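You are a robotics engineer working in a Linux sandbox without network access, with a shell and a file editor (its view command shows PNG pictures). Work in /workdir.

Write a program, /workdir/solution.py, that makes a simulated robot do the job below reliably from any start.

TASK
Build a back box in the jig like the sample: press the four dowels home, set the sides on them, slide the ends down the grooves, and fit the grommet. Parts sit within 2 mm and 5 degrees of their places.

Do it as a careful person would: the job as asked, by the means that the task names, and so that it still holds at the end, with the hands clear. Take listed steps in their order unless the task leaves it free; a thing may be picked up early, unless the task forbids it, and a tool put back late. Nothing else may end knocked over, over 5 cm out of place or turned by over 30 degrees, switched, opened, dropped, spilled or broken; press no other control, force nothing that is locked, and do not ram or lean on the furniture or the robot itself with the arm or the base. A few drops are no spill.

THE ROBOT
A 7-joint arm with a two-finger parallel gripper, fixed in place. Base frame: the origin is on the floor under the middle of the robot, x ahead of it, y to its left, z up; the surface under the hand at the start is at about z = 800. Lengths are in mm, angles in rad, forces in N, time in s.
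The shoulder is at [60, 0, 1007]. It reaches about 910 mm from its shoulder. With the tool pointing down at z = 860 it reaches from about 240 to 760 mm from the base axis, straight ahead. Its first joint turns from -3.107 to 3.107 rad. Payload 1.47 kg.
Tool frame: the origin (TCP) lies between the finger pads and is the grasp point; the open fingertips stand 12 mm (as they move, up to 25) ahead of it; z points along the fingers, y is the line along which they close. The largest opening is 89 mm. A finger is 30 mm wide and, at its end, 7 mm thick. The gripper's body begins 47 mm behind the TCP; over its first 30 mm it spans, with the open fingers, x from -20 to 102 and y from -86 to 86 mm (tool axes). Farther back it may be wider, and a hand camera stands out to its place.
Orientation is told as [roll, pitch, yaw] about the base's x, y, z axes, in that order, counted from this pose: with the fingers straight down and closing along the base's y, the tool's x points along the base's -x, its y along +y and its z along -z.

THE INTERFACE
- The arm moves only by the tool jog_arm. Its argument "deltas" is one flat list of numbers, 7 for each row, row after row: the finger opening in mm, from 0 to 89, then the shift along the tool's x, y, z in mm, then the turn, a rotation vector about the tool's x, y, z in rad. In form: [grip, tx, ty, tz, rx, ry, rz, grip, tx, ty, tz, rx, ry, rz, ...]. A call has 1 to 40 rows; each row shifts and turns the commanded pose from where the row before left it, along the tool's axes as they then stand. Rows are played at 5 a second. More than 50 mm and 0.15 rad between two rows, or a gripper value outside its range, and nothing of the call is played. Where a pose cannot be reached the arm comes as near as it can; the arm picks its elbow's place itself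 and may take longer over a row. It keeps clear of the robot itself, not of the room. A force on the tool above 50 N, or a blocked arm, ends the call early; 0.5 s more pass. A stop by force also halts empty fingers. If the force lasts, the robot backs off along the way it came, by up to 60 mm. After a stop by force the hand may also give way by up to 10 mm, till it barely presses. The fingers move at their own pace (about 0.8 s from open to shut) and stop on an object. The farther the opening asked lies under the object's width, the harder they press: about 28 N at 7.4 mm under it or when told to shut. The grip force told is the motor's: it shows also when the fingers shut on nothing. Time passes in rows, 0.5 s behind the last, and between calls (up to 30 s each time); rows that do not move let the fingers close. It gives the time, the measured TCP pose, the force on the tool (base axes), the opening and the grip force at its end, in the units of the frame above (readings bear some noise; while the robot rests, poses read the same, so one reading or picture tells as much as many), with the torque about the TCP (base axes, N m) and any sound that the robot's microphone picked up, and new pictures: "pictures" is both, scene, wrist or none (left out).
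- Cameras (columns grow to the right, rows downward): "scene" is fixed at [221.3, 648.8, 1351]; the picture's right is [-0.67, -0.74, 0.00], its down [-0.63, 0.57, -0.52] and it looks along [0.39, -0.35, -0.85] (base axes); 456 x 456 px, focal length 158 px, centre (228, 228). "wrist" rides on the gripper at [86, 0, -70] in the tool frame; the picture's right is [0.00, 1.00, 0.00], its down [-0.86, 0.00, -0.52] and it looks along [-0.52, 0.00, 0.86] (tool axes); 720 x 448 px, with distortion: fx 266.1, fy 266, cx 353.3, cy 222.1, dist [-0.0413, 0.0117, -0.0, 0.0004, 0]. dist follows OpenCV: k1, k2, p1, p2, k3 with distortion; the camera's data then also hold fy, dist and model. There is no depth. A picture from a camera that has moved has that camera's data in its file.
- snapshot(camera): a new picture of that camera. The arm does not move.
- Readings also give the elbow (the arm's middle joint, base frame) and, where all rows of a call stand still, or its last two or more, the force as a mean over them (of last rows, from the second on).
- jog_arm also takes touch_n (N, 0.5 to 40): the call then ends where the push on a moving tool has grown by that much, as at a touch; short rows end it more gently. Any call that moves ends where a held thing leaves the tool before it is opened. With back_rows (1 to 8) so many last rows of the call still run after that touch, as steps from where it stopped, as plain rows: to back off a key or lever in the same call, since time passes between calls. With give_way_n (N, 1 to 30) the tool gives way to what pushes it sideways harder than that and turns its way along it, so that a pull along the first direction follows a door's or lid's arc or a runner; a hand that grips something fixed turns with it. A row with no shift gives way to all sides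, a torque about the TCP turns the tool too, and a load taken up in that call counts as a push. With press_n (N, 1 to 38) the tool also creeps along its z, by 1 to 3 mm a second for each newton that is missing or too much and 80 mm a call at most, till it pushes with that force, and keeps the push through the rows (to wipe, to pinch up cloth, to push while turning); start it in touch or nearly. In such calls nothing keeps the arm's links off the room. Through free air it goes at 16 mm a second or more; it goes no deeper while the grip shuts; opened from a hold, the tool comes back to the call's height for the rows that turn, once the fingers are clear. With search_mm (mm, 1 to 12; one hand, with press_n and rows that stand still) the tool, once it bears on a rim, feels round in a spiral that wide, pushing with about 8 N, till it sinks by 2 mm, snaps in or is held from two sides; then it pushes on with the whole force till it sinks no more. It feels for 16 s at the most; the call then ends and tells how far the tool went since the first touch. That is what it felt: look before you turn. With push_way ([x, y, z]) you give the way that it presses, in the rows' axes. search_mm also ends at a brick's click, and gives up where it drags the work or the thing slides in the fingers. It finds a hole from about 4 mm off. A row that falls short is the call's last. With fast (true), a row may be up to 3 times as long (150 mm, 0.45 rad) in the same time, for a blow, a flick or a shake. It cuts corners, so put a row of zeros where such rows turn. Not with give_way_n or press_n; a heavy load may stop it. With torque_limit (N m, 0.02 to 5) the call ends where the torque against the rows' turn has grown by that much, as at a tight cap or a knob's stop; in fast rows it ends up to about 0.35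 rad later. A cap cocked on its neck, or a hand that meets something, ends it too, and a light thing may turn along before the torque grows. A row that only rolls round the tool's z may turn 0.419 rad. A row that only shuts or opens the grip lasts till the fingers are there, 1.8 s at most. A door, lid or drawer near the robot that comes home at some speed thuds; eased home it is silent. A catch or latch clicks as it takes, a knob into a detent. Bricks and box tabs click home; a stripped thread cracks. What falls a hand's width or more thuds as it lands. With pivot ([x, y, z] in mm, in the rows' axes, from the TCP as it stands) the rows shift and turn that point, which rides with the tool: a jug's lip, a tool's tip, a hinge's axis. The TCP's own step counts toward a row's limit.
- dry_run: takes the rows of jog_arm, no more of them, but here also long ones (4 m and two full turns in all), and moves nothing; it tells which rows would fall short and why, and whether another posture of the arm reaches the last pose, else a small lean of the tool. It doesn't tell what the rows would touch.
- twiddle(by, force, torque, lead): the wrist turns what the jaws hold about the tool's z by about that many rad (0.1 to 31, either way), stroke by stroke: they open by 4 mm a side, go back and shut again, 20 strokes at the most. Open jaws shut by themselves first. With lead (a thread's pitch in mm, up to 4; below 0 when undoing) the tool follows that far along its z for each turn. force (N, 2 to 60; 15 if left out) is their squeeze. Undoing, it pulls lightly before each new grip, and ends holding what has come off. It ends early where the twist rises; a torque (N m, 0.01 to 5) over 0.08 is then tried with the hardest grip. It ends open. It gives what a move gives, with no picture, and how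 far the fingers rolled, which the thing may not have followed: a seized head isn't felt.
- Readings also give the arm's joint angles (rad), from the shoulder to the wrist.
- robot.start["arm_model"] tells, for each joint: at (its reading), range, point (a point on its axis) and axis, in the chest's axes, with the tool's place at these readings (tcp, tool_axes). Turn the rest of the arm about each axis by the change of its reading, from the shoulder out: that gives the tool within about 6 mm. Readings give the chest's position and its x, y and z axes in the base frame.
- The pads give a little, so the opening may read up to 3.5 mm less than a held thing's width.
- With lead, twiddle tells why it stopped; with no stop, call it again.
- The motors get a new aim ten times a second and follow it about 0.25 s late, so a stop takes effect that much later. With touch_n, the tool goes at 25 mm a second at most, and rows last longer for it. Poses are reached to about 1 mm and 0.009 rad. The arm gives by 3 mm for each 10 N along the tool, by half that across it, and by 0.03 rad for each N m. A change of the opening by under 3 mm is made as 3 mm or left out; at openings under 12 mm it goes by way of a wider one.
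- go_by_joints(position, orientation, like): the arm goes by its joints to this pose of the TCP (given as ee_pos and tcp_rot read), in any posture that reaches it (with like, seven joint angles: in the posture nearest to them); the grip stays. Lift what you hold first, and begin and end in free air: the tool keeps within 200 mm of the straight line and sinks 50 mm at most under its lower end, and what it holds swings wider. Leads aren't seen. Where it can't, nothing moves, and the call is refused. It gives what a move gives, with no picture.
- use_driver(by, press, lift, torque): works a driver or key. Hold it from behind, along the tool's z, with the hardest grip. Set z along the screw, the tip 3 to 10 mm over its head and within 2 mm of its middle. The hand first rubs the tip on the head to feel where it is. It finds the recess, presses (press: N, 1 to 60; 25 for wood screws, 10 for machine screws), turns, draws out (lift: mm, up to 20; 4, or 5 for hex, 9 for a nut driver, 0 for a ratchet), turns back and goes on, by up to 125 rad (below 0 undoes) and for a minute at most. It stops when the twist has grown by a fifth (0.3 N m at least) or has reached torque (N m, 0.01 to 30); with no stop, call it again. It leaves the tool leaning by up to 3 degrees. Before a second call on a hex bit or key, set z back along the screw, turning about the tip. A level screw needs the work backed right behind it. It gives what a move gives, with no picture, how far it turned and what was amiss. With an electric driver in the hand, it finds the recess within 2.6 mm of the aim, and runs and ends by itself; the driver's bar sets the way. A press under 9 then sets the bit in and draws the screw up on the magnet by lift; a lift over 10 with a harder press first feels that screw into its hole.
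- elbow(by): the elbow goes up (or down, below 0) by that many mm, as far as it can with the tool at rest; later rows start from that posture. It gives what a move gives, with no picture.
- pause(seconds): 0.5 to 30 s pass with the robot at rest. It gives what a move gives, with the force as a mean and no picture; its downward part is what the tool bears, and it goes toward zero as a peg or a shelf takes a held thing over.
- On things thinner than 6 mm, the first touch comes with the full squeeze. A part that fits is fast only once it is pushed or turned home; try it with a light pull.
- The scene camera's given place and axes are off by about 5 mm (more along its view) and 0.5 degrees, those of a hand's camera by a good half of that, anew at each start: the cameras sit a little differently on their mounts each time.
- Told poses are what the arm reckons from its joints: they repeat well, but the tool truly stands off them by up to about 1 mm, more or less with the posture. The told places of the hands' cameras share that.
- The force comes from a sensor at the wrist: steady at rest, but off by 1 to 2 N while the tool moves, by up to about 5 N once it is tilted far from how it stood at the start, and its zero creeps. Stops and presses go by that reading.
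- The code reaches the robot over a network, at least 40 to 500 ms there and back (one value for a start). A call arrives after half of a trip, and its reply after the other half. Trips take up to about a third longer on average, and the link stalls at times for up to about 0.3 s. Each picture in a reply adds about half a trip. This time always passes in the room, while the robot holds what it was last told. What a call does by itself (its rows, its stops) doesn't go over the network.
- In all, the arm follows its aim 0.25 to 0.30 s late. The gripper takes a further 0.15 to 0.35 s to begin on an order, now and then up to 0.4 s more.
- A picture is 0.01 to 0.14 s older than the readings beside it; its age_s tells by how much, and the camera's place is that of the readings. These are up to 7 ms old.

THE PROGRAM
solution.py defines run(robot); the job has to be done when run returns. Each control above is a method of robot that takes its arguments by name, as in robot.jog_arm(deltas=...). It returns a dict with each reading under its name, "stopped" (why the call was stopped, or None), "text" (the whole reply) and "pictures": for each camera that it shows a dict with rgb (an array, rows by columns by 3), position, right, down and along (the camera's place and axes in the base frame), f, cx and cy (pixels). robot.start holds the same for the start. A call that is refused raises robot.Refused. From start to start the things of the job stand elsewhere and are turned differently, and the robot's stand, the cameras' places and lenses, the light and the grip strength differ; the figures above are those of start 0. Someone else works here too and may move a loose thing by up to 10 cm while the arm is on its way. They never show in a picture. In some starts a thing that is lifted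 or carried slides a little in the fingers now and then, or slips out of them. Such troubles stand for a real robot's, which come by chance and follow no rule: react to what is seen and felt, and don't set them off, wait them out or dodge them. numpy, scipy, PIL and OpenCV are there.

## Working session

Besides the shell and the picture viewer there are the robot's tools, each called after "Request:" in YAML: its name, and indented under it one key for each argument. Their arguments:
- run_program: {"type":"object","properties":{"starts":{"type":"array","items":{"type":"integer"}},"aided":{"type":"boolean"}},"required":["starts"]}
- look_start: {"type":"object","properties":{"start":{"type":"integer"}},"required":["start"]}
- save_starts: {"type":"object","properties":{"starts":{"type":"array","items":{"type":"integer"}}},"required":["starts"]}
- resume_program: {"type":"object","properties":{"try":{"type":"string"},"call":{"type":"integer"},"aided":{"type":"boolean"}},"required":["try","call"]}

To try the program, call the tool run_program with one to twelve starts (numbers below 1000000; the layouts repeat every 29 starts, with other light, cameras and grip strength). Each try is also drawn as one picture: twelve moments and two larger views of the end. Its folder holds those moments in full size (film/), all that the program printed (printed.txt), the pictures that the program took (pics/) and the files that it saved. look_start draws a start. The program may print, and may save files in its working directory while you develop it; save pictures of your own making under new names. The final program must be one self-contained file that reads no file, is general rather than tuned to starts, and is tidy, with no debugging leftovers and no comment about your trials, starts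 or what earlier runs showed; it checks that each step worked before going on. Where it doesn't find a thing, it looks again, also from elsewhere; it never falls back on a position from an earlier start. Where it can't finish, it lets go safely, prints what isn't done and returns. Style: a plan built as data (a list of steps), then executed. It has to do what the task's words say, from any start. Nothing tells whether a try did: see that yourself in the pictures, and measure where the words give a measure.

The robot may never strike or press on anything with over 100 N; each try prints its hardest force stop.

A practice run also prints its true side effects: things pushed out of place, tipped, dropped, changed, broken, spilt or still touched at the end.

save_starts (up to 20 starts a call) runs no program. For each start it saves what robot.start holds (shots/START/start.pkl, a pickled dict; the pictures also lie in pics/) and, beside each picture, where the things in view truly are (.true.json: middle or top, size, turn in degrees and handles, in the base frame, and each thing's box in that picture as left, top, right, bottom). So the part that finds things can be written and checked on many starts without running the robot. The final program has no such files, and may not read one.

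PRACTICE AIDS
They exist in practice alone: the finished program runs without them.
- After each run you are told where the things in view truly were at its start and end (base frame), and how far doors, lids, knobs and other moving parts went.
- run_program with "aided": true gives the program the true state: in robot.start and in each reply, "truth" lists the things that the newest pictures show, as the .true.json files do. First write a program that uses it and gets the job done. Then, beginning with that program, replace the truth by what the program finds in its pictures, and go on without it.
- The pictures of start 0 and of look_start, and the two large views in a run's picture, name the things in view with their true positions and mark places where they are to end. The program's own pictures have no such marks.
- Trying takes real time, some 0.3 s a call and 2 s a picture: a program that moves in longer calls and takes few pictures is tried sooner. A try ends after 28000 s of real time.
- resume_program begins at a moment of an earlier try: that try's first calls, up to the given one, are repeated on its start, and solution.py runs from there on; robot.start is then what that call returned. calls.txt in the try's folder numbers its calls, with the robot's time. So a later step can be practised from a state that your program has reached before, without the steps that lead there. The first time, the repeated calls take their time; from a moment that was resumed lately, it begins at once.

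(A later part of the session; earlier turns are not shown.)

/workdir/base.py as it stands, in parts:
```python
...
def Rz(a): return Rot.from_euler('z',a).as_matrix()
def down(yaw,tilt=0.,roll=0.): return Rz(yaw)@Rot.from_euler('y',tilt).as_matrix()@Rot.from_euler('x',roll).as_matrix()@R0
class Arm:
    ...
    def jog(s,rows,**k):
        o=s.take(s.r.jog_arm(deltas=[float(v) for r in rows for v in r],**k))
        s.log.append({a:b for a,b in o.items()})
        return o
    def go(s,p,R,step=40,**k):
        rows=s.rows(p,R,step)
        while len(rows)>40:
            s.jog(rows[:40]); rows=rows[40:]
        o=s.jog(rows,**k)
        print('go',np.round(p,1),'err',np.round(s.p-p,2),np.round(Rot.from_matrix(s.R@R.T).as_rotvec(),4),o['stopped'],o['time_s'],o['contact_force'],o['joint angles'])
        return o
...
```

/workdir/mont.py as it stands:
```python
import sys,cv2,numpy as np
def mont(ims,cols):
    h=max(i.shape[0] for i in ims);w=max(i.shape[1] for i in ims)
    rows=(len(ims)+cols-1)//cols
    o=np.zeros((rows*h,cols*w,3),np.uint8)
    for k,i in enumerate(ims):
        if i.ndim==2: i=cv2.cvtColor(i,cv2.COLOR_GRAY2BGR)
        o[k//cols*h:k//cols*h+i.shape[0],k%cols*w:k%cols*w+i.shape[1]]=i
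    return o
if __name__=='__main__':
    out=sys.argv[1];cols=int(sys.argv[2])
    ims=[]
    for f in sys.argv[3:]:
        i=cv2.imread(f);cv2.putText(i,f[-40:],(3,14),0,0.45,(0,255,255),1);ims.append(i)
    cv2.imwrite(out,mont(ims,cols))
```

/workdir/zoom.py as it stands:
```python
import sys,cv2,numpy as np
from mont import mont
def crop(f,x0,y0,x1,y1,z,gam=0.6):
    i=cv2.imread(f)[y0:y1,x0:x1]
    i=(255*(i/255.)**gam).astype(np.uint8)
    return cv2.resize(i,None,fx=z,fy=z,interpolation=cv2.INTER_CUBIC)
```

View /workdir/v/a.png

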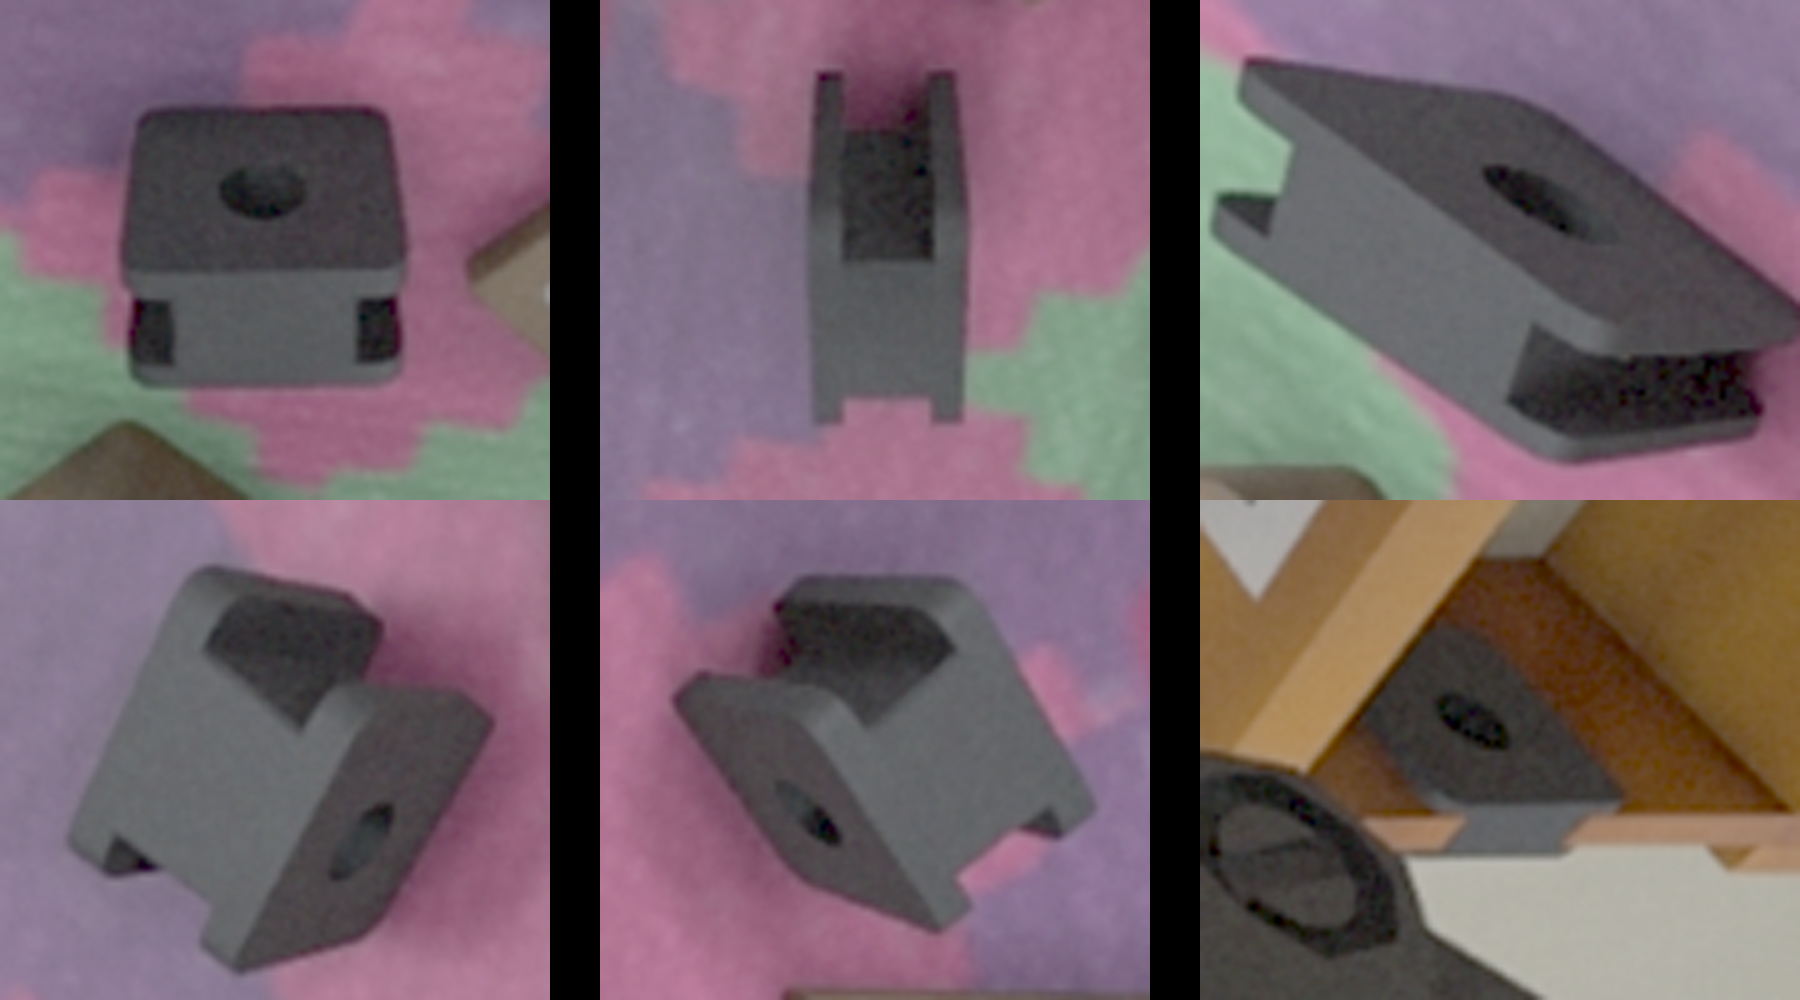

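```bash
cd /workdir; cat > ex2.py <<'E'
def run(robot):
    A=Arm(robot)
    T=robot.start['truth']
    if isinstance(T,dict): T=T['things']
    g=lambda n:[t for t in T if t['name']==n]
    b=g('plywood back')[0]; c=np.array(b['centre']); a=np.radians(b['yaw'])
    L=lambda x,y,z: np.array([c[0],c[1],0])+Rz(a)@[x,y,0]+[0,0,z]
    y0=a+np.pi/2
    A.go(L(0,0,900),down(y0))
    def j(rows,tag='',**k):
        p=A.p.copy();R=A.R.copy()
        o=A.jog(rows,**k)
        print(tag,np.round(np.sum(rows,0)[1:],4).tolist(),'->',np.round(R.T@(A.p-p),2),np.round(Rot.from_matrix(R.T@A.R).as_rotvec(),4),'pos',A.p,o['contact_force'],o['width'],o['gripper_force'],o['stopped'],o['time_s'],o['joint angles'])
        return o
    Z=[89,0,0,0,0,0,0]
    for i in range(2): j([Z])
    for i in range(6): j([[89,.2,0,0,0,0,0]])
    for i in range(6): j([[89,-.2,0,0,0,0,0]])
    for i in range(4): j([[89,0,.5,0,0,0,0]])
    for i in range(4): j([[89,0,-.5,0,0,0,0]])
    for i in range(4): j([[89,0,0,2,0,0,0]])
    j([[89,0,0,1,0,0,0]]*10); j([Z]*3); j([[89,0,0,-1,0,0,0]]*10+[Z]*3)
    for i in range(3):
        j([[89,10,0,0,0,0,0]]); j([[89,-10,0,0,0,0,0]])
    for i in range(3): j([[89,0,0,0,0,0,.002]])
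    A.go(L(0,0,860),down(y0))
    for w in (60,30,12,6,0):
        A.grip=w; j([[w,0,0,0,0,0,0]]*2,pictures='wrist')
    A.go(L(0,0,850),down(y0))
    print(j([[0,0,0,2,0,0,0]]*20,touch_n=3)['text'])
    j([[0,0,0,0,0,0,0]]*2)
    print(j([[0,0,0,0,0,0,0]]*5,press_n=10)['text'])
    j([[0,0,0,0,0,0,0]]*2)
    print(j([[0,0,0,0,0,0,0]]*5,press_n=30)['text'])
    j([[0,0,0,0,0,0,0]]*2)
    j([[0,0,0,-2,0,0,0]]);j([[0,0,0,-2,0,0,0]]);j([[0,0,0,-2,0,0,0]]);j([[0,0,0,-2,0,0,0]]);j([[0,0,0,-2,0,0,0]]);j([[0,0,0,-2,0,0,0]])
    A.go(L(0,0,850),down(y0))
    for w in (16,40,89):
        A.grip=w; j([[w,0,0,0,0,0,0]]*2)
        j([[w,0,0,1.5,0,0,0]]*30,touch_n=3);j([[w,0,0,0,0,0,0]]*2)
        A.go(L(0,0,845),down(y0))
    for yaw,tilt,roll,z in [(0,0,0,900),(0,0,0,960),(0,-.3,0,900),(0,.3,0,900),(0,0,.3,900),(0,0,-.3,900),(-.8,0,0,900),(-1.57,0,0,900),(-2.3,0,0,900),(-3.14,0,0,900)]:
        A.go(L(0,0,z),down(y0+yaw,tilt,roll),pictures='wrist')
    pickle.dump(A.log,open('log.pkl','wb'))
E
cat base.py ex2.py > solution.py
```

```text
(no output)
```

Request:
run_program:
  starts: [1]
  aided: true

```text
start 1: the program ran to its end; ended at 100 s after 81 calls; force stops 0; side effects: none; picture: runs/005_start1/film.png
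truly, at the start (base frame, mm): grooved side middle [244.0, 558.0, 821.0], turned 37.0 degrees; grooved side middle [119.0, 595.0, 821.0], turned 32.0 degrees; plain end middle [513.0, 358.0, 825.0], turned -38.0 degrees; notched end middle [550.0, 328.0, 825.0], turned -38.0 degrees; cable grommet middle [420.0, 339.0, 813.0], turned -171.0 degrees; wooden dowel middle [267.0, 412.0, 817.0], turned -38.0 degrees; wooden dowel middle [291.0, 393.0, 817.0], turned -38.0 degrees; wooden dowel middle [314.0, 375.0, 817.0], turned -38.0 degrees; wooden dowel middle [338.0, 356.0, 817.0], turned -38.0 degrees; plywood back middle [380.0, 482.0, 811.0], turned -38.0 degrees; sample box middle [662.0, 476.0, 826.0], turned -38.0 degrees; four-switch carton middle [405.0, 670.0, 815.0], turned 106.0 degrees; three-socket carton middle [495.0, 689.0, 829.0], turned -76.0 degrees
truly, at the end (base frame, mm): grooved side middle [244.0, 558.0, 821.0], turned 37.0 degrees; grooved side middle [119.0, 595.0, 821.0], turned 32.0 degrees; plain end middle [513.0, 358.0, 825.0], turned -38.0 degrees; notched end middle [550.0, 328.0, 825.0], turned -38.0 degrees; cable grommet middle [420.0, 339.0, 813.0], turned -171.0 degrees; wooden dowel middle [267.0, 412.0, 817.0], turned -38.0 degrees; wooden dowel middle [291.0, 393.0, 817.0], turned -38.0 degrees; wooden dowel middle [314.0, 375.0, 817.0], turned -38.0 degrees; wooden dowel middle [338.0, 356.0, 817.0], turned -38.0 degrees; plywood back middle [380.0, 482.0, 811.0], turned -38.0 degrees; four-switch carton middle [405.0, 670.0, 815.0], turned 106.0 degrees; three-socket carton middle [495.0, 689.0, 829.0], turned -76.0 degrees; two-socket carton middle [389.0, 727.0, 815.0], turned 105.0 degrees; sample box middle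 [662.0, 476.0, 826.0], turned -38.0 degrees; two-socket carton middle [373.0, 784.0, 815.0], turned -74.0 degrees; three-socket carton middle [475.0, 784.0, 835.0], turned -74.0 degrees
.5] 40.0 0.0 None 74.6 [0.808, 0.513, 0.206, 1.731, -0.126, 0.916, -2.983]
go [380. 482. 845.] err [-0.6 -0.7 -0.5] [ 0.0031  0.0039 -0.0016] None 75.4 [0.1, -0.4, 0.2] [0.803, 0.497, 0.209, 1.744, -0.12, 0.911, -2.986]
 [0, 0, 0, 0, 0, 0] -> [-0.09 -0.44 -0.4 ] [ 0.006 -0.004 -0.008] pos [379.8 481.1 844.9] [0.1, 0.0, 0.2] 88.8 0.0 None 77.3 [0.805, 0.496, 0.209, 1.747, -0.127, 0.909, -2.988]
 [0.0, 0.0, 45.0, 0.0, 0.0, 0.0] -> [-0.39  0.24 16.5 ] [-0.001 -0.    -0.   ] pos [379.9 481.6 828.4] [0.1, -0.4, 0.6] 88.8 0.1 stopped in row 13: the force on the tool changed by as much as was asked; the commanded pose now lies on the row's line, as far along as the tool got 80.6 [0.803, 0.524, 0.209, 1.756, -0.138, 0.873, -2.983]
 [0, 0, 0, 0, 0, 0] -> [-0.14 -0.02  0.  ] [0.001 0.    0.   ] pos [380.  481.7 828.4] [0.0, -0.4, 0.3] 88.8 0.2 None 81.7 [0.805, 0.524, 0.209, 1.756, -0.138, 0.873, -2.981]
go [380. 482. 845.] err [-0.5  0.  -0.2] [ 0.0011 -0.0034 -0.0016] None 82.6 [-0.1, -0.1, 0.0] [0.799, 0.497, 0.216, 1.745, -0.133, 0.909, -2.976]
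go [380. 482. 900.] err [ 0.1 -0.1  0.4] [ 0.0012  0.008  -0.0016] None 83.6 [0.3, -0.4, 0.3] [0.778, 0.433, 0.241, 1.674, -0.108, 1.051, -2.995]
go [380. 482. 960.] err [-0.1 -0.6 -0.7] [-0.0012 -0.0016 -0.0016] None 84.8 [0.1, -0.2, -0.2] [0.773, 0.382, 0.258, 1.578, -0.105, 1.196, -2.997]
go [380. 482. 900.] err [0.  0.3 0.8] [ 0.0016 -0.0012 -0.0026] None 86.2 [-0.7, -0.7, 0.6] [0.747, 0.257, 0.253, 2.028, -0.162, 0.569, -2.943]
go [380. 482. 900.] err [ 0.4  0.4 -0.6] [-0.0037  0.0017  0.0017] None 88.3 [0.5, -0.3, 0.1] [0.843, 0.721, 0.213, 1.187, -0.108, 1.55, -3.007]
go [380. 482. 900.] err [-0.6 -0.7 -0.5] [ 0.0027 -0.0047 -0.0006] None 90.0 [-0.1, -0.1, 0.3] [0.232, 0.552, 0.791, 1.709, -0.099, 1.011, -3.06]
go [380. 482. 900.] err [0.9 0.4 0.2] [-0.0003  0.0028  0.0004] None 91.7 [0.5, -0.6, 0.4] [0.639, 0.534, 0.571, 1.6, -0.607, 1.23, -2.642]
go [380. 482. 900.] err [-0.5  0.   0.5] [-0.002  -0.0002 -0.0026] None 93.9 [-0.1, -0.1, 0.3] [0.532, 0.478, 0.546, 1.67, -0.278, 1.072, -2.084]
go [380. 482. 900.] err [ 0.9  0.2 -0.3] [0.0034 0.0011 0.0004] None 95.9 [0.4, -0.3, 0.3] [0.627, 0.456, 0.426, 1.676, -0.206, 1.052, -1.363]
go [380. 482. 900.] err [-0.5  0.1  0.5] [0.003  0.0005 0.0044] None 97.8 [0.0, -0.3, 0.3] [0.717, 0.436, 0.318, 1.681, -0.15, 1.045, -0.672]
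go [380. 482. 900.] err [-0.2 -0.3 -0.5] [-0.0042 -0.0005 -0.0016] None 100.1 [0.3, -0.6, 0.4] [0.824, 0.431, 0.192, 1.676, -0.094, 1.049, 0.138]
```

```bash
cd /workdir; cat runs/*/printed.txt | tail -n +53 | cut -c1-230
```

```text
joints allow a turn about the tool's z of: [3.665, -2.967]
chest position: [-0.1, 0.1, 1006.9]
chest axes: [[1.0, 0.0, 0.0], [0.0, 1.0, 0.0], [0.0, 0.0, 1.0]]
go [380. 482. 900.] err [-0.5  0.1 -0.2] [-0.0034 -0.0011  0.0004] None 2.2 [0.0, -0.1, -0.3] [0.812, 0.431, 0.208, 1.676, -0.103, 1.047, -2.997]
 [0, 0, 0, 0, 0, 0] -> [ 0.08 -0.06 -0.3 ] [-0.001 -0.002  0.002] pos [379.5 482.  900.1] [0.0, -0.1, 0.0] 88.8 0.1 None 3.1 [0.812, 0.429, 0.208, 1.677, -0.101, 1.045, -2.997]
 [0, 0, 0, 0, 0, 0] -> [0. 0. 0.] [0. 0. 0.] pos [379.5 482.  900.1] [0.1, -0.2, 0.0] 88.8 0.0 None 3.9 [0.812, 0.429, 0.208, 1.677, -0.101, 1.045, -2.997]
 [0.2, 0.0, 0.0, 0.0, 0.0, 0.0] -> [0.  0.  0.1] [0. 0. 0.] pos [379.5 482.  900. ] [0.1, -0.2, 0.0] 88.8 0.0 None 4.8 [0.812, 0.429, 0.208, 1.677, -0.101, 1.045, -2.997]
 [0.2, 0.0, 0.0, 0.0, 0.0, 0.0] -> [0. 0. 0.] [0. 0. 0.] pos [379.5 482.  900. ] [0.1, -0.2, 0.0] 88.8 0.0 None 5.7 [0.812, 0.429, 0.208, 1.677, -0.101, 1.045, -2.997]
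 [0.2, 0.0, 0.0, 0.0, 0.0, 0.0] -> [0. 0. 0.] [0. 0. 0.] pos [379.5 482.  900. ] [0.2, -0.2, 0.0] 88.8 0.0 None 6.6 [0.812, 0.429, 0.208, 1.677, -0.101, 1.045, -2.997]
 [0.2, 0.0, 0.0, 0.0, 0.0, 0.0] -> [ 0.91 -0.46  0.  ] [0. 0. 0.] pos [379.3 481.  900. ] [0.2, 0.0, 0.0] 88.8 0.1 None 7.5 [0.81, 0.426, 0.208, 1.682, -0.101, 1.044, -2.997]
 [0.2, 0.0, 0.0, 0.0, 0.0, 0.0] -> [-0.08  0.06  0.1 ] [0. 0. 0.] pos [379.3 481.1 899.9] [0.2, -0.1, 0.0] 88.8 0.0 None 8.3 [0.812, 0.426, 0.208, 1.682, -0.101, 1.045, -2.997]
 [0.2, 0.0, 0.0, 0.0, 0.0, 0.0] -> [ 0.08 -0.06  0.  ] [0. 0. 0.] pos [379.3 481.  899.9] [0.1, -0.1, 0.1] 88.8 0.1 None 9.2 [0.812, 0.426, 0.208, 1.682, -0.101, 1.045, -2.997]
 [-0.2, 0.0, 0.0, 0.0, 0.0, 0.0] -> [-0.08  0.06 -0.  ] [0. 0. 0.] pos [379.3 481.1 899.9] [0.1, -0.1, 0.1] 88.8 0.1 None 10.1 [0.812, 0.426, 0.208, 1.682, -0.101, 1.045, -2.997]
 [-0.2, 0.0, 0.0, 0.0, 0.0, 0.0] -> [ 0.08 -0.06  0.  ] [0. 0. 0.] pos [379.3 481.  899.9] [0.1, -0.1, 0.1] 88.8 0.0 None 11.0 [0.81, 0.426, 0.208, 1.682, -0.101, 1.045, -2.997]
 [-0.2, 0.0, 0.0, 0.0, 0.0, 0.0] -> [-0.08  0.06 -0.  ] [0. 0. 0.] pos [379.3 481.1 899.9] [0.1, -0.2, 0.1] 88.8 0.1 None 11.9 [0.812, 0.426, 0.208, 1.682, -0.101, 1.045, -2.997]
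 [-0.2, 0.0, 0.0, 0.0, 0.0, 0.0] -> [-0.99  0.52 -0.  ] [ 0.     0.002 -0.   ] pos [379.5 482.2 899.9] [0.1, -0.2, 0.1] 88.8 0.0 None 12.7 [0.812, 0.429, 0.208, 1.677, -0.101, 1.047, -2.995]
 [-0.2, 0.0, 0.0, 0.0, 0.0, 0.0] -> [ 0.08 -0.06  0.  ] [-0.    -0.002  0.   ] pos [379.5 482.1 899.9] [0.2, -0.2, 0.0] 88.8 0.1 None 13.6 [0.812, 0.429, 0.208, 1.677, -0.101, 1.045, -2.995]
 [-0.2, 0.0, 0.0, 0.0, 0.0, 0.0] -> [0. 0. 0.] [0. 0. 0.] pos [379.5 482.1 899.9] [0.2, -0.1, 0.0] 88.8 0.1 None 14.5 [0.812, 0.429, 0.208, 1.677, -0.101, 1.045, -2.995]
 [0.0, 0.5, 0.0, 0.0, 0.0, 0.0] -> [0. 0. 0.] [0. 0. 0.] pos [379.5 482.1 899.9] [0.1, -0.2, 0.0] 88.8 0.0 None 15.4 [0.812, 0.429, 0.208, 1.677, -0.101, 1.045, -2.995]
 [0.0, 0.5, 0.0, 0.0, 0.0, 0.0] -> [0. 0. 0.] [0. 0. 0.] pos [379.5 482.1 899.9] [0.1, -0.2, -0.1] 88.8 0.0 None 16.2 [0.812, 0.429, 0.208, 1.677, -0.101, 1.045, -2.995]
 [0.0, 0.5, 0.0, 0.0, 0.0, 0.0] -> [-0.27  1.61 -0.1 ] [0. 0. 0.] pos [378.4 483.3 900. ] [0.2, -0.1, 0.0] 88.8 0.1 None 17.1 [0.813, 0.431, 0.208, 1.674, -0.103, 1.047, -2.993]
 [0.0, 0.5, 0.0, 0.0, 0.0, 0.0] -> [ 0.03 -0.28  0.  ] [0. 0. 0.] pos [378.6 483.1 900. ] [0.2, -0.2, 0.1] 88.8 0.1 None 18.0 [0.813, 0.431, 0.208, 1.674, -0.103, 1.047, -2.993]
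 [0.0, -0.5, 0.0, 0.0, 0.0, 0.0] -> [0. 0. 0.] [0. 0. 0.] pos [378.6 483.1 900. ] [0.1, -0.2, 0.1] 88.8 0.0 None 18.9 [0.813, 0.431, 0.208, 1.674, -0.103, 1.047, -2.993]
 [0.0, -0.5, 0.0, 0.0, 0.0, 0.0] -> [0. 0. 0.] [0. 0. 0.] pos [378.6 483.1 900. ] [0.2, -0.2, 0.2] 88.8 0.0 None 19.8 [0.813, 0.431, 0.208, 1.674, -0.103, 1.047, -2.993]
 [0.0, -0.5, 0.0, 0.0, 0.0, 0.0] -> [ 0.39 -1.45  0.1 ] [0. 0. 0.] pos [379.5 481.9 899.9] [0.0, -0.2, 0.1] 88.8 0.1 None 20.7 [0.812, 0.429, 0.208, 1.677, -0.101, 1.045, -2.995]
 [0.0, -0.5, 0.0, 0.0, 0.0, 0.0] -> [-0.08  0.06  0.1 ] [0. 0. 0.] pos [379.5 482.  899.8] [0.0, -0.3, 0.1] 88.8 0.0 None 21.5 [0.812, 0.429, 0.208, 1.677, -0.101, 1.045, -2.995]
 [0, 0, 2, 0, 0, 0] -> [-0.16  0.13  2.4 ] [ 0.     0.002 -0.   ] pos [379.5 482.2 897.4] [-0.1, 0.0, 0.2] 88.8 0.1 None 22.4 [0.812, 0.433, 0.208, 1.679, -0.103, 1.042, -2.995]
 [0, 0, 2, 0, 0, 0] -> [-0.14 -0.01  1.5 ] [-0.    -0.002  0.   ] pos [379.6 482.3 895.9] [0.2, -0.1, 0.0] 88.8 0.1 None 23.3 [0.812, 0.435, 0.208, 1.681, -0.103, 1.037, -2.995]
 [0, 0, 2, 0, 0, 0] -> [0.14 0.02 2.  ] [0. 0. 0.] pos [379.5 482.2 893.9] [0.2, 0.0, 0.1] 88.8 0.0 None 24.2 [0.812, 0.438, 0.208, 1.684, -0.105, 1.031, -2.993]
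 [0, 0, 2, 0, 0, 0] -> [-0.22  0.05  1.7 ] [ 0.     0.002 -0.   ] pos [379.6 482.4 892.2] [0.1, -0.2, 0.1] 88.8 0.1 None 25.1 [0.81, 0.438, 0.208, 1.686, -0.105, 1.028, -2.993]
 [0, 0, 10, 0, 0, 0] -> [-0.39 -0.45  9.9 ] [0. 0. 0.] pos [380.2 482.4 882.3] [0.2, -0.2, 0.1] 88.8 0.0 None 27.7 [0.81, 0.452, 0.208, 1.696, -0.11, 1.005, -2.991]
 [0, 0, 0, 0, 0, 0] -> [-0.08  0.06 -0.2 ] [-0.    -0.002  0.   ] pos [380.2 482.5 882.5] [0.1, -0.1, 0.3] 88.8 0.0 None 29.0 [0.81, 0.452, 0.208, 1.696, -0.11, 1.005, -2.991]
 [0, 0, -10, 0, 0, 0] -> [ 0.64 -0.01 -9.  ] [0. 0. 0.] pos [379.8 482.  891.5] [0.1, -0.3, 0.1] 88.8 0.2 None 32.3 [0.806, 0.44, 0.211, 1.689, -0.106, 1.026, -2.993]
 [10, 0, 0, 0, 0, 0] -> [10.14 -0.2  -0.1 ] [0. 0. 0.] pos [373.7 473.9 891.6] [0.0, -0.2, 0.5] 88.8 0.1 None 33.2 [0.801, 0.407, 0.216, 1.738, -0.103, 1.009, -2.993]
 [-10, 0, 0, 0, 0, 0] -> [-10.06   0.13  -0.  ] [ 0.     0.002 -0.   ] pos [379.8 481.9 891.6] [0.1, -0.3, 0.2] 88.8 0.1 None 34.0 [0.805, 0.44, 0.215, 1.688, -0.108, 1.028, -2.991]
 [10, 0, 0, 0, 0, 0] -> [9.83 0.55 0.22] [-0.    -0.002  0.   ] pos [373.3 474.5 891.4] [0.0, -0.3, 0.0] 88.8 0.0 None 34.9 [0.799, 0.407, 0.22, 1.737, -0.105, 1.009, -2.991]
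 [-10, 0, 0, 0, 0, 0] -> [-10.04  -0.65  -0.2 ] [ 0.     0.002 -0.   ] pos [380.  482.  891.6] [0.1, -0.3, 0.3] 88.8 0.1 None 35.8 [0.801, 0.442, 0.218, 1.686, -0.11, 1.028, -2.991]
 [10, 0, 0, 0, 0, 0] -> [10.37  0.26  0.32] [-0.    -0.002  0.   ] pos [373.4 474.  891.3] [0.0, -0.2, 0.1] 88.8 0.1 None 36.7 [0.796, 0.407, 0.222, 1.74, -0.106, 1.009, -2.99]
 [-10, 0, 0, 0, 0, 0] -> [-10.45  -0.2   -0.8 ] [0. 0. 0.] pos [380.  482.1 892.1] [0.3, -0.1, 0.3] 88.8 0.1 None 37.6 [0.798, 0.44, 0.222, 1.686, -0.112, 1.028, -2.99]
 [0.0, 0.0, 0.0, 0.0, 0.0, 0.002] -> [ 0.16 -0.12  0.2 ] [ 0.     0.002 -0.   ] pos [380.  481.9 891.9] [0.1, -0.3, 0.1] 88.8 0.0 None 38.5 [0.798, 0.44, 0.222, 1.688, -0.112, 1.028, -2.99]
 [0.0, 0.0, 0.0, 0.0, 0.0, 0.002] -> [-0.06 -0.08 -0.1 ] [-0.    -0.002  0.   ] pos [380.1 481.9 892. ] [0.0, -0.3, 0.0] 88.8 0.0 None 39.3 [0.798, 0.44, 0.222, 1.688, -0.112, 1.028, -2.99]
 [0.0, 0.0, 0.0, 0.0, 0.0, 0.002] -> [ 0.06  0.08 -0.  ] [0. 0. 0.] pos [380.  481.9 892. ] [0.0, -0.3, 0.2] 88.8 0.0 None 40.2 [0.798, 0.44, 0.222, 1.688, -0.112, 1.028, -2.99]
go [380. 482. 860.] err [-0.1 -0.4 -0.2] [-0.0028 -0.0003 -0.0016] None 41.2 [0.1, -0.3, 0.2] [0.829, 0.476, 0.182, 1.724, -0.105, 0.951, -2.995]
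 [0, 0, 0, 0, 0, 0] -> [-0.08  0.06 -0.2 ] [0. 0. 0.] pos [379.9 481.7 860. ] [0.1, -0.3, 0.3] 60.1 0.1 None 42.9 [0.829, 0.476, 0.183, 1.724, -0.105, 0.951, -2.995]
 [0, 0, 0, 0, 0, 0] -> [0. 0. 0.] [0. 0. 0.] pos [379.9 481.7 860. ] [0.0, -0.4, 0.3] 30.0 0.2 None 44.7 [0.829, 0.476, 0.183, 1.724, -0.105, 0.951, -2.995]
 [0, 0, 0, 0, 0, 0] -> [0. 0. 0.] [0. 0. 0.] pos [379.9 481.7 860. ] [0.0, -0.4, 0.3] 12.0 0.0 None 46.2 [0.829, 0.476, 0.183, 1.724, -0.105, 0.951, -2.995]
 [0, 0, 0, 0, 0, 0] -> [0. 0. 0.] [0. 0. 0.] pos [379.9 481.7 860. ] [0.1, -0.3, 0.3] 6.0 0.0 None 47.6 [0.829, 0.476, 0.183, 1.724, -0.105, 0.951, -2.995]
 [0, 0, 0, 0, 0, 0] -> [0. 0. 0.] [0. 0. 0.] pos [379.9 481.7 860. ] [0.0, -0.4, 0.3] 0.0 22.8 None 49.1 [0.829, 0.476, 0.183, 1.724, -0.105, 0.951, -2.995]
go [380. 482. 850.] err [-0.5  0.6 -0.3] [ 0.0016 -0.0012 -0.0016] None 50.1 [-0.5, 0.1, 0.2] [0.829, 0.49, 0.183, 1.735, -0.108, 0.923, -2.991]
 [0, 0, 40, 0, 0, 0] -> [-0.1  -0.16  9.3 ] [-0.002 -0.003 -0.   ] pos [379.7 482.6 840.4] [0.0, -0.3, 0.5] 0.0 22.5 stopped in row 7: the force on the tool changed by as much as was asked; the commanded pose now lies on the row's
time_s: 52.1
ee_pos: [379.7, 482.6, 840.4]
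tcp_rot: [0.002, -0.005, 0.906]
contact_force: [0.0, -0.3, 0.5]
torque: [0.05, 0.01, 0.0]
width: 0.0
gripper_force: 22.5
joint angles: [0.826, 0.503, 0.185, 1.747, -0.112, 0.897, -2.99]
elbow: [179.0, 143.8, 1238.8]
joints allow a turn about the tool's z of: [6.283, -0.524]
chest position: [-0.1, 0.1, 1006.9]
chest axes: [[1.0, 0.0, 0.0], [0.0, 1.0, 0.0], [0.0, 0.0, 1.0]]
stopped in row 7: the force on the tool changed by as much as was asked; the commanded pose now lies on the row's line, as far along as the tool got
 [0, 0, 0, 0, 0, 0] -> [ 0.06  0.08 -0.  ] [0. 0. 0.] pos [379.6 482.6 840.4] [0.1, -0.3, 0.4] 0.0 22.6 None 53.2 [0.826, 0.503, 0.185, 1.749, -0.112, 0.895, -2.99]
 [0, 0, 0, 0, 0, 0] -> [-0.58  0.07  0.1 ] [0.    0.003 0.   ] pos [379.9 483.1 840.3] [-2.9, -5.0, 10.5] 0.0 22.0 None 54.9 [0.826, 0.508, 0.187, 1.74, -0.113, 0.902, -2.988]
time_s: 54.9
ee_pos: [379.9, 483.1, 840.3]
tcp_rot: [0.002, -0.002, 0.906]
contact_force: [-2.9, -5.0, 10.5]
mean force: [-2.29, -4.09, 9.25]
torque: [-0.16, 0.16, -0.01]
width: 0.0
gripper_force: 22.0
joint angles: [0.826, 0.508, 0.187, 1.74, -0.113, 0.902, -2.988]
elbow: [179.8, 144.0, 1237.9]
joints allow a turn about the tool's z of: [6.283, -0.524]
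chest position: [-0.3, -0.1, 1006.9]
chest axes: [[1.0, 0.0, 0.0002], [0.0, 1.0, 0.0003], [-0.0002, -0.0003, 1.0]]
 [0, 0, 0, 0, 0, 0] -> [0. 0. 0.] [0. 0. 0.] pos [379.9 483.1 840.3] [-2.8, -4.9, 10.5] 0.0 22.0 None 56.0 [0.826, 0.508, 0.187, 1.74, -0.113, 0.902, -2.988]
 [0, 0, 0, 0, 0, 0] -> [ 0.  -0.   0.1] [ 0.002 -0.     0.   ] pos [379.9 483.1 840.2] [-9.3, -15.4, 31.6] 0.0 22.0 None 57.6 [0.824, 0.511, 0.19, 1.737, -0.117, 0.902, -2.986]
time_s: 57.6
ee_pos: [379.9, 483.1, 840.2]
tcp_rot: [0.0, -0.002, 0.906]
contact_force: [-9.3, -15.4, 31.6]
mean force: [-7.93, -13.02, 26.75]
torque: [-0.46, 0.38, 0.01]
width: 0.0
gripper_force: 22.0
joint angles: [0.824, 0.511, 0.19, 1.737, -0.117, 0.902, -2.986]
elbow: [181.1, 144.9, 1237.0]
joints allow a turn about the tool's z of: [6.283, -0.524]
chest position: [-0.8, -0.8, 1006.9]
chest axes: [[1.0, 0.0, 0.0006], [0.0, 1.0, 0.0009], [-0.0006, -0.0009, 1.0]]
 [0, 0, 0, 0, 0, 0] -> [0. 0. 0.] [0. 0. 0.] pos [379.9 483.1 840.2] [-9.3, -15.3, 31.7] 0.0 21.8 None 58.7 [0.824, 0.511, 0.19, 1.737, -0.117, 0.902, -2.986]
 [0, 0, -2, 0, 0, 0] -> [-0.24  0.19 -0.2 ] [-0.    -0.001 -0.   ] pos [379.9 483.4 840.4] [-7.3, -10.7, 26.2] 0.0 22.2 None 59.6 [0.819, 0.511, 0.195, 1.737, -0.122, 0.902, -2.983]
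 [0, 0, -2, 0, 0, 0] -> [0. 0. 0.] [0.    0.001 0.   ] pos [379.9 483.4 840.4] [-6.9, -10.3, 24.7] 0.0 22.1 None 60.5 [0.817, 0.511, 0.197, 1.737, -0.122, 0.904, -2.983]
 [0, 0, -2, 0, 0, 0] -> [-0.08  0.06  0.  ] [0. 0. 0.] pos [379.9 483.5 840.4] [-5.9, -8.6, 21.5] 0.0 22.3 None 61.3 [0.817, 0.511, 0.197, 1.737, -0.122, 0.904, -2.983]
 [0, 0, -2, 0, 0, 0] -> [0. 0. 0.] [0. 0. 0.] pos [379.9 483.5 840.4] [-5.0, -7.1, 18.3] 0.0 22.9 None 62.2 [0.817, 0.511, 0.197, 1.738, -0.122, 0.904, -2.983]
 [0, 0, -2, 0, 0, 0] -> [0. 0. 0.] [0. 0. 0.] pos [379.9 483.5 840.4] [-4.0, -5.4, 15.0] 0.0 21.8 None 63.1 [0.817, 0.51, 0.197, 1.738, -0.122, 0.904, -2.983]
 [0, 0, -2, 0, 0, 0] -> [-0.   0.  -0.1] [0. 0. 0.] pos [379.9 483.5 840.5] [-3.0, -3.8, 11.8] 0.0 22.2 None 64.0 [0.815, 0.51, 0.199, 1.738, -0.122, 0.902, -2.983]
go [380. 482. 850.] err [-0.2 -1.  -7. ] [ 0.0024 -0.0018 -0.0016] None 64.9 [0.1, -0.1, 0.2] [0.81, 0.497, 0.201, 1.749, -0.122, 0.904, -2.985]
 [0, 0, 0, 0, 0, 0] -> [-0.11 -0.3  -0.1 ] [-0.003  0.001  0.   ] pos [380.1 480.9 843.1] [0.2, -0.1, 0.1] 16.0 0.0 None 66.5 [0.806, 0.499, 0.202, 1.747, -0.117, 0.908, -2.99]
 [0.0, 0.0, 45.0, 0.0, 0.0, 0.0] -> [-0.22  0.04  1.7 ] [-0.     0.002  0.   ] pos [380.2 481.1 841.4] [0.2, -0.2, 0.3] 16.0 0.0 stopped in row 4: the force on the tool changed by as much as was asked; the commanded pose now lies 
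 [0, 0, 0, 0, 0, 0] -> [ 0.08 -0.06 -0.  ] [ 0.    -0.002 -0.   ] pos [380.2 481.  841.4] [0.1, -0.2, 0.4] 16.0 0.0 None 69.0 [0.806, 0.503, 0.204, 1.747, -0.119, 0.902, -2.988]
go [380. 482. 845.] err [ 0.4 -0.1 -0.4] [ 0.0047  0.0027 -0.0016] None 69.9 [0.2, -0.3, 0.3] [0.806, 0.501, 0.206, 1.74, -0.119, 0.911, -2.988]
 [0, 0, 0, 0, 0, 0] -> [ 0.  -0.   0.2] [0.005 0.009 0.   ] pos [380.4 481.9 844.4] [0.2, -0.2, 0.3] 40.0 0.0 None 71.6 [0.81, 0.506, 0.204, 1.73, -0.122, 0.925, -2.985]
 [0.0, 0.0, 45.0, 0.0, 0.0, 0.0] -> [-0.22  0.4   4.3 ] [0. 0. 0.] pos [380.2 482.3 840.1] [0.0, -0.6, 0.9] 40.0 0.1 stopped in row 6: the force on the tool changed by as much as was asked; the commanded pose now lies on the row's
 [0, 0, 0, 0, 0, 0] -> [-0.16  0.12 -0.  ] [0. 0. 0.] pos [380.2 482.5 840.1] [0.0, -0.2, 0.5] 40.0 0.0 None 74.6 [0.808, 0.513, 0.206, 1.731, -0.126, 0.916, -2.983]
go [380. 482. 845.] err [-0.6 -0.7 -0.5] [ 0.0031  0.0039 -0.0016] None 75.4 [0.1, -0.4, 0.2] [0.803, 0.497, 0.209, 1.744, -0.12, 0.911, -2.986]
 [0, 0, 0, 0, 0, 0] -> [-0.09 -0.44 -0.4 ] [ 0.006 -0.004 -0.008] pos [379.8 481.1 844.9] [0.1, 0.0, 0.2] 88.8 0.0 None 77.3 [0.805, 0.496, 0.209, 1.747, -0.127, 0.909, -2.988]
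 [0.0, 0.0, 45.0, 0.0, 0.0, 0.0] -> [-0.39  0.24 16.5 ] [-0.001 -0.    -0.   ] pos [379.9 481.6 828.4] [0.1, -0.4, 0.6] 88.8 0.1 stopped in row 13: the force on the tool changed by as much as was asked; the commanded pose now lies
 [0, 0, 0, 0, 0, 0] -> [-0.14 -0.02  0.  ] [0.001 0.    0.   ] pos [380.  481.7 828.4] [0.0, -0.4, 0.3] 88.8 0.2 None 81.7 [0.805, 0.524, 0.209, 1.756, -0.138, 0.873, -2.981]
go [380. 482. 845.] err [-0.5  0.  -0.2] [ 0.0011 -0.0034 -0.0016] None 82.6 [-0.1, -0.1, 0.0] [0.799, 0.497, 0.216, 1.745, -0.133, 0.909, -2.976]
go [380. 482. 900.] err [ 0.1 -0.1  0.4] [ 0.0012  0.008  -0.0016] None 83.6 [0.3, -0.4, 0.3] [0.778, 0.433, 0.241, 1.674, -0.108, 1.051, -2.995]
go [380. 482. 960.] err [-0.1 -0.6 -0.7] [-0.0012 -0.0016 -0.0016] None 84.8 [0.1, -0.2, -0.2] [0.773, 0.382, 0.258, 1.578, -0.105, 1.196, -2.997]
go [380. 482. 900.] err [0.  0.3 0.8] [ 0.0016 -0.0012 -0.0026] None 86.2 [-0.7, -0.7, 0.6] [0.747, 0.257, 0.253, 2.028, -0.162, 0.569, -2.943]
go [380. 482. 900.] err [ 0.4  0.4 -0.6] [-0.0037  0.0017  0.0017] None 88.3 [0.5, -0.3, 0.1] [0.843, 0.721, 0.213, 1.187, -0.108, 1.55, -3.007]
go [380. 482. 900.] err [-0.6 -0.7 -0.5] [ 0.0027 -0.0047 -0.0006] None 90.0 [-0.1, -0.1, 0.3] [0.232, 0.552, 0.791, 1.709, -0.099, 1.011, -3.06]
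go [380. 482. 900.] err [0.9 0.4 0.2] [-0.0003  0.0028  0.0004] None 91.7 [0.5, -0.6, 0.4] [0.639, 0.534, 0.571, 1.6, -0.607, 1.23, -2.642]
go [380. 482. 900.] err [-0.5  0.   0.5] [-0.002  -0.0002 -0.0026] None 93.9 [-0.1, -0.1, 0.3] [0.532, 0.478, 0.546, 1.67, -0.278, 1.072, -2.084]
go [380. 482. 900.] err [ 0.9  0.2 -0.3] [0.0034 0.0011 0.0004] None 95.9 [0.4, -0.3, 0.3] [0.627, 0.456, 0.426, 1.676, -0.206, 1.052, -1.363]
go [380. 482. 900.] err [-0.5  0.1  0.5] [0.003  0.0005 0.0044] None 97.8 [0.0, -0.3, 0.3] [0.717, 0.436, 0.318, 1.681, -0.15, 1.045, -0.672]
go [380. 482. 900.] err [-0.2 -0.3 -0.5] [-0.0042 -0.0005 -0.0016] None 100.1 [0.3, -0.6, 0.4] [0.824, 0.431, 0.192, 1.676, -0.094, 1.049, 0.138]
```

```bash
cd /workdir; P=runs/005_start1/pics; ls $P | grep png | tr '\n' ' '; python3 mont.py v/a.png 2 $(ls $P/*wrist.png | sed -n '2,7p'); python3 -c "
from zoom import *
P='runs/004_start1/pics/'
cv2.imwrite('v/b.png',mont([crop(P+'042_wrist.png',400,0,560,140,5,.6),crop(P+'047_wrist.png',60,120,220,260,5,.6),crop(P+'047_wrist.png',290,70,450,210,5,.6),crop(P+'052_wrist.png',10,50,170,190,5,.6)],2))
"
```

```text
000_scene.png 000_wrist.png 048_wrist.png 049_wrist.png 051_wrist.png 052_wrist.png 053_wrist.png 087_wrist.png 088_wrist.png 089_wrist.png 090_wrist.png 092_wrist.png 093_wrist.png 094_wrist.png 096_wrist.png 097_wrist.png 098_wrist.png 
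```

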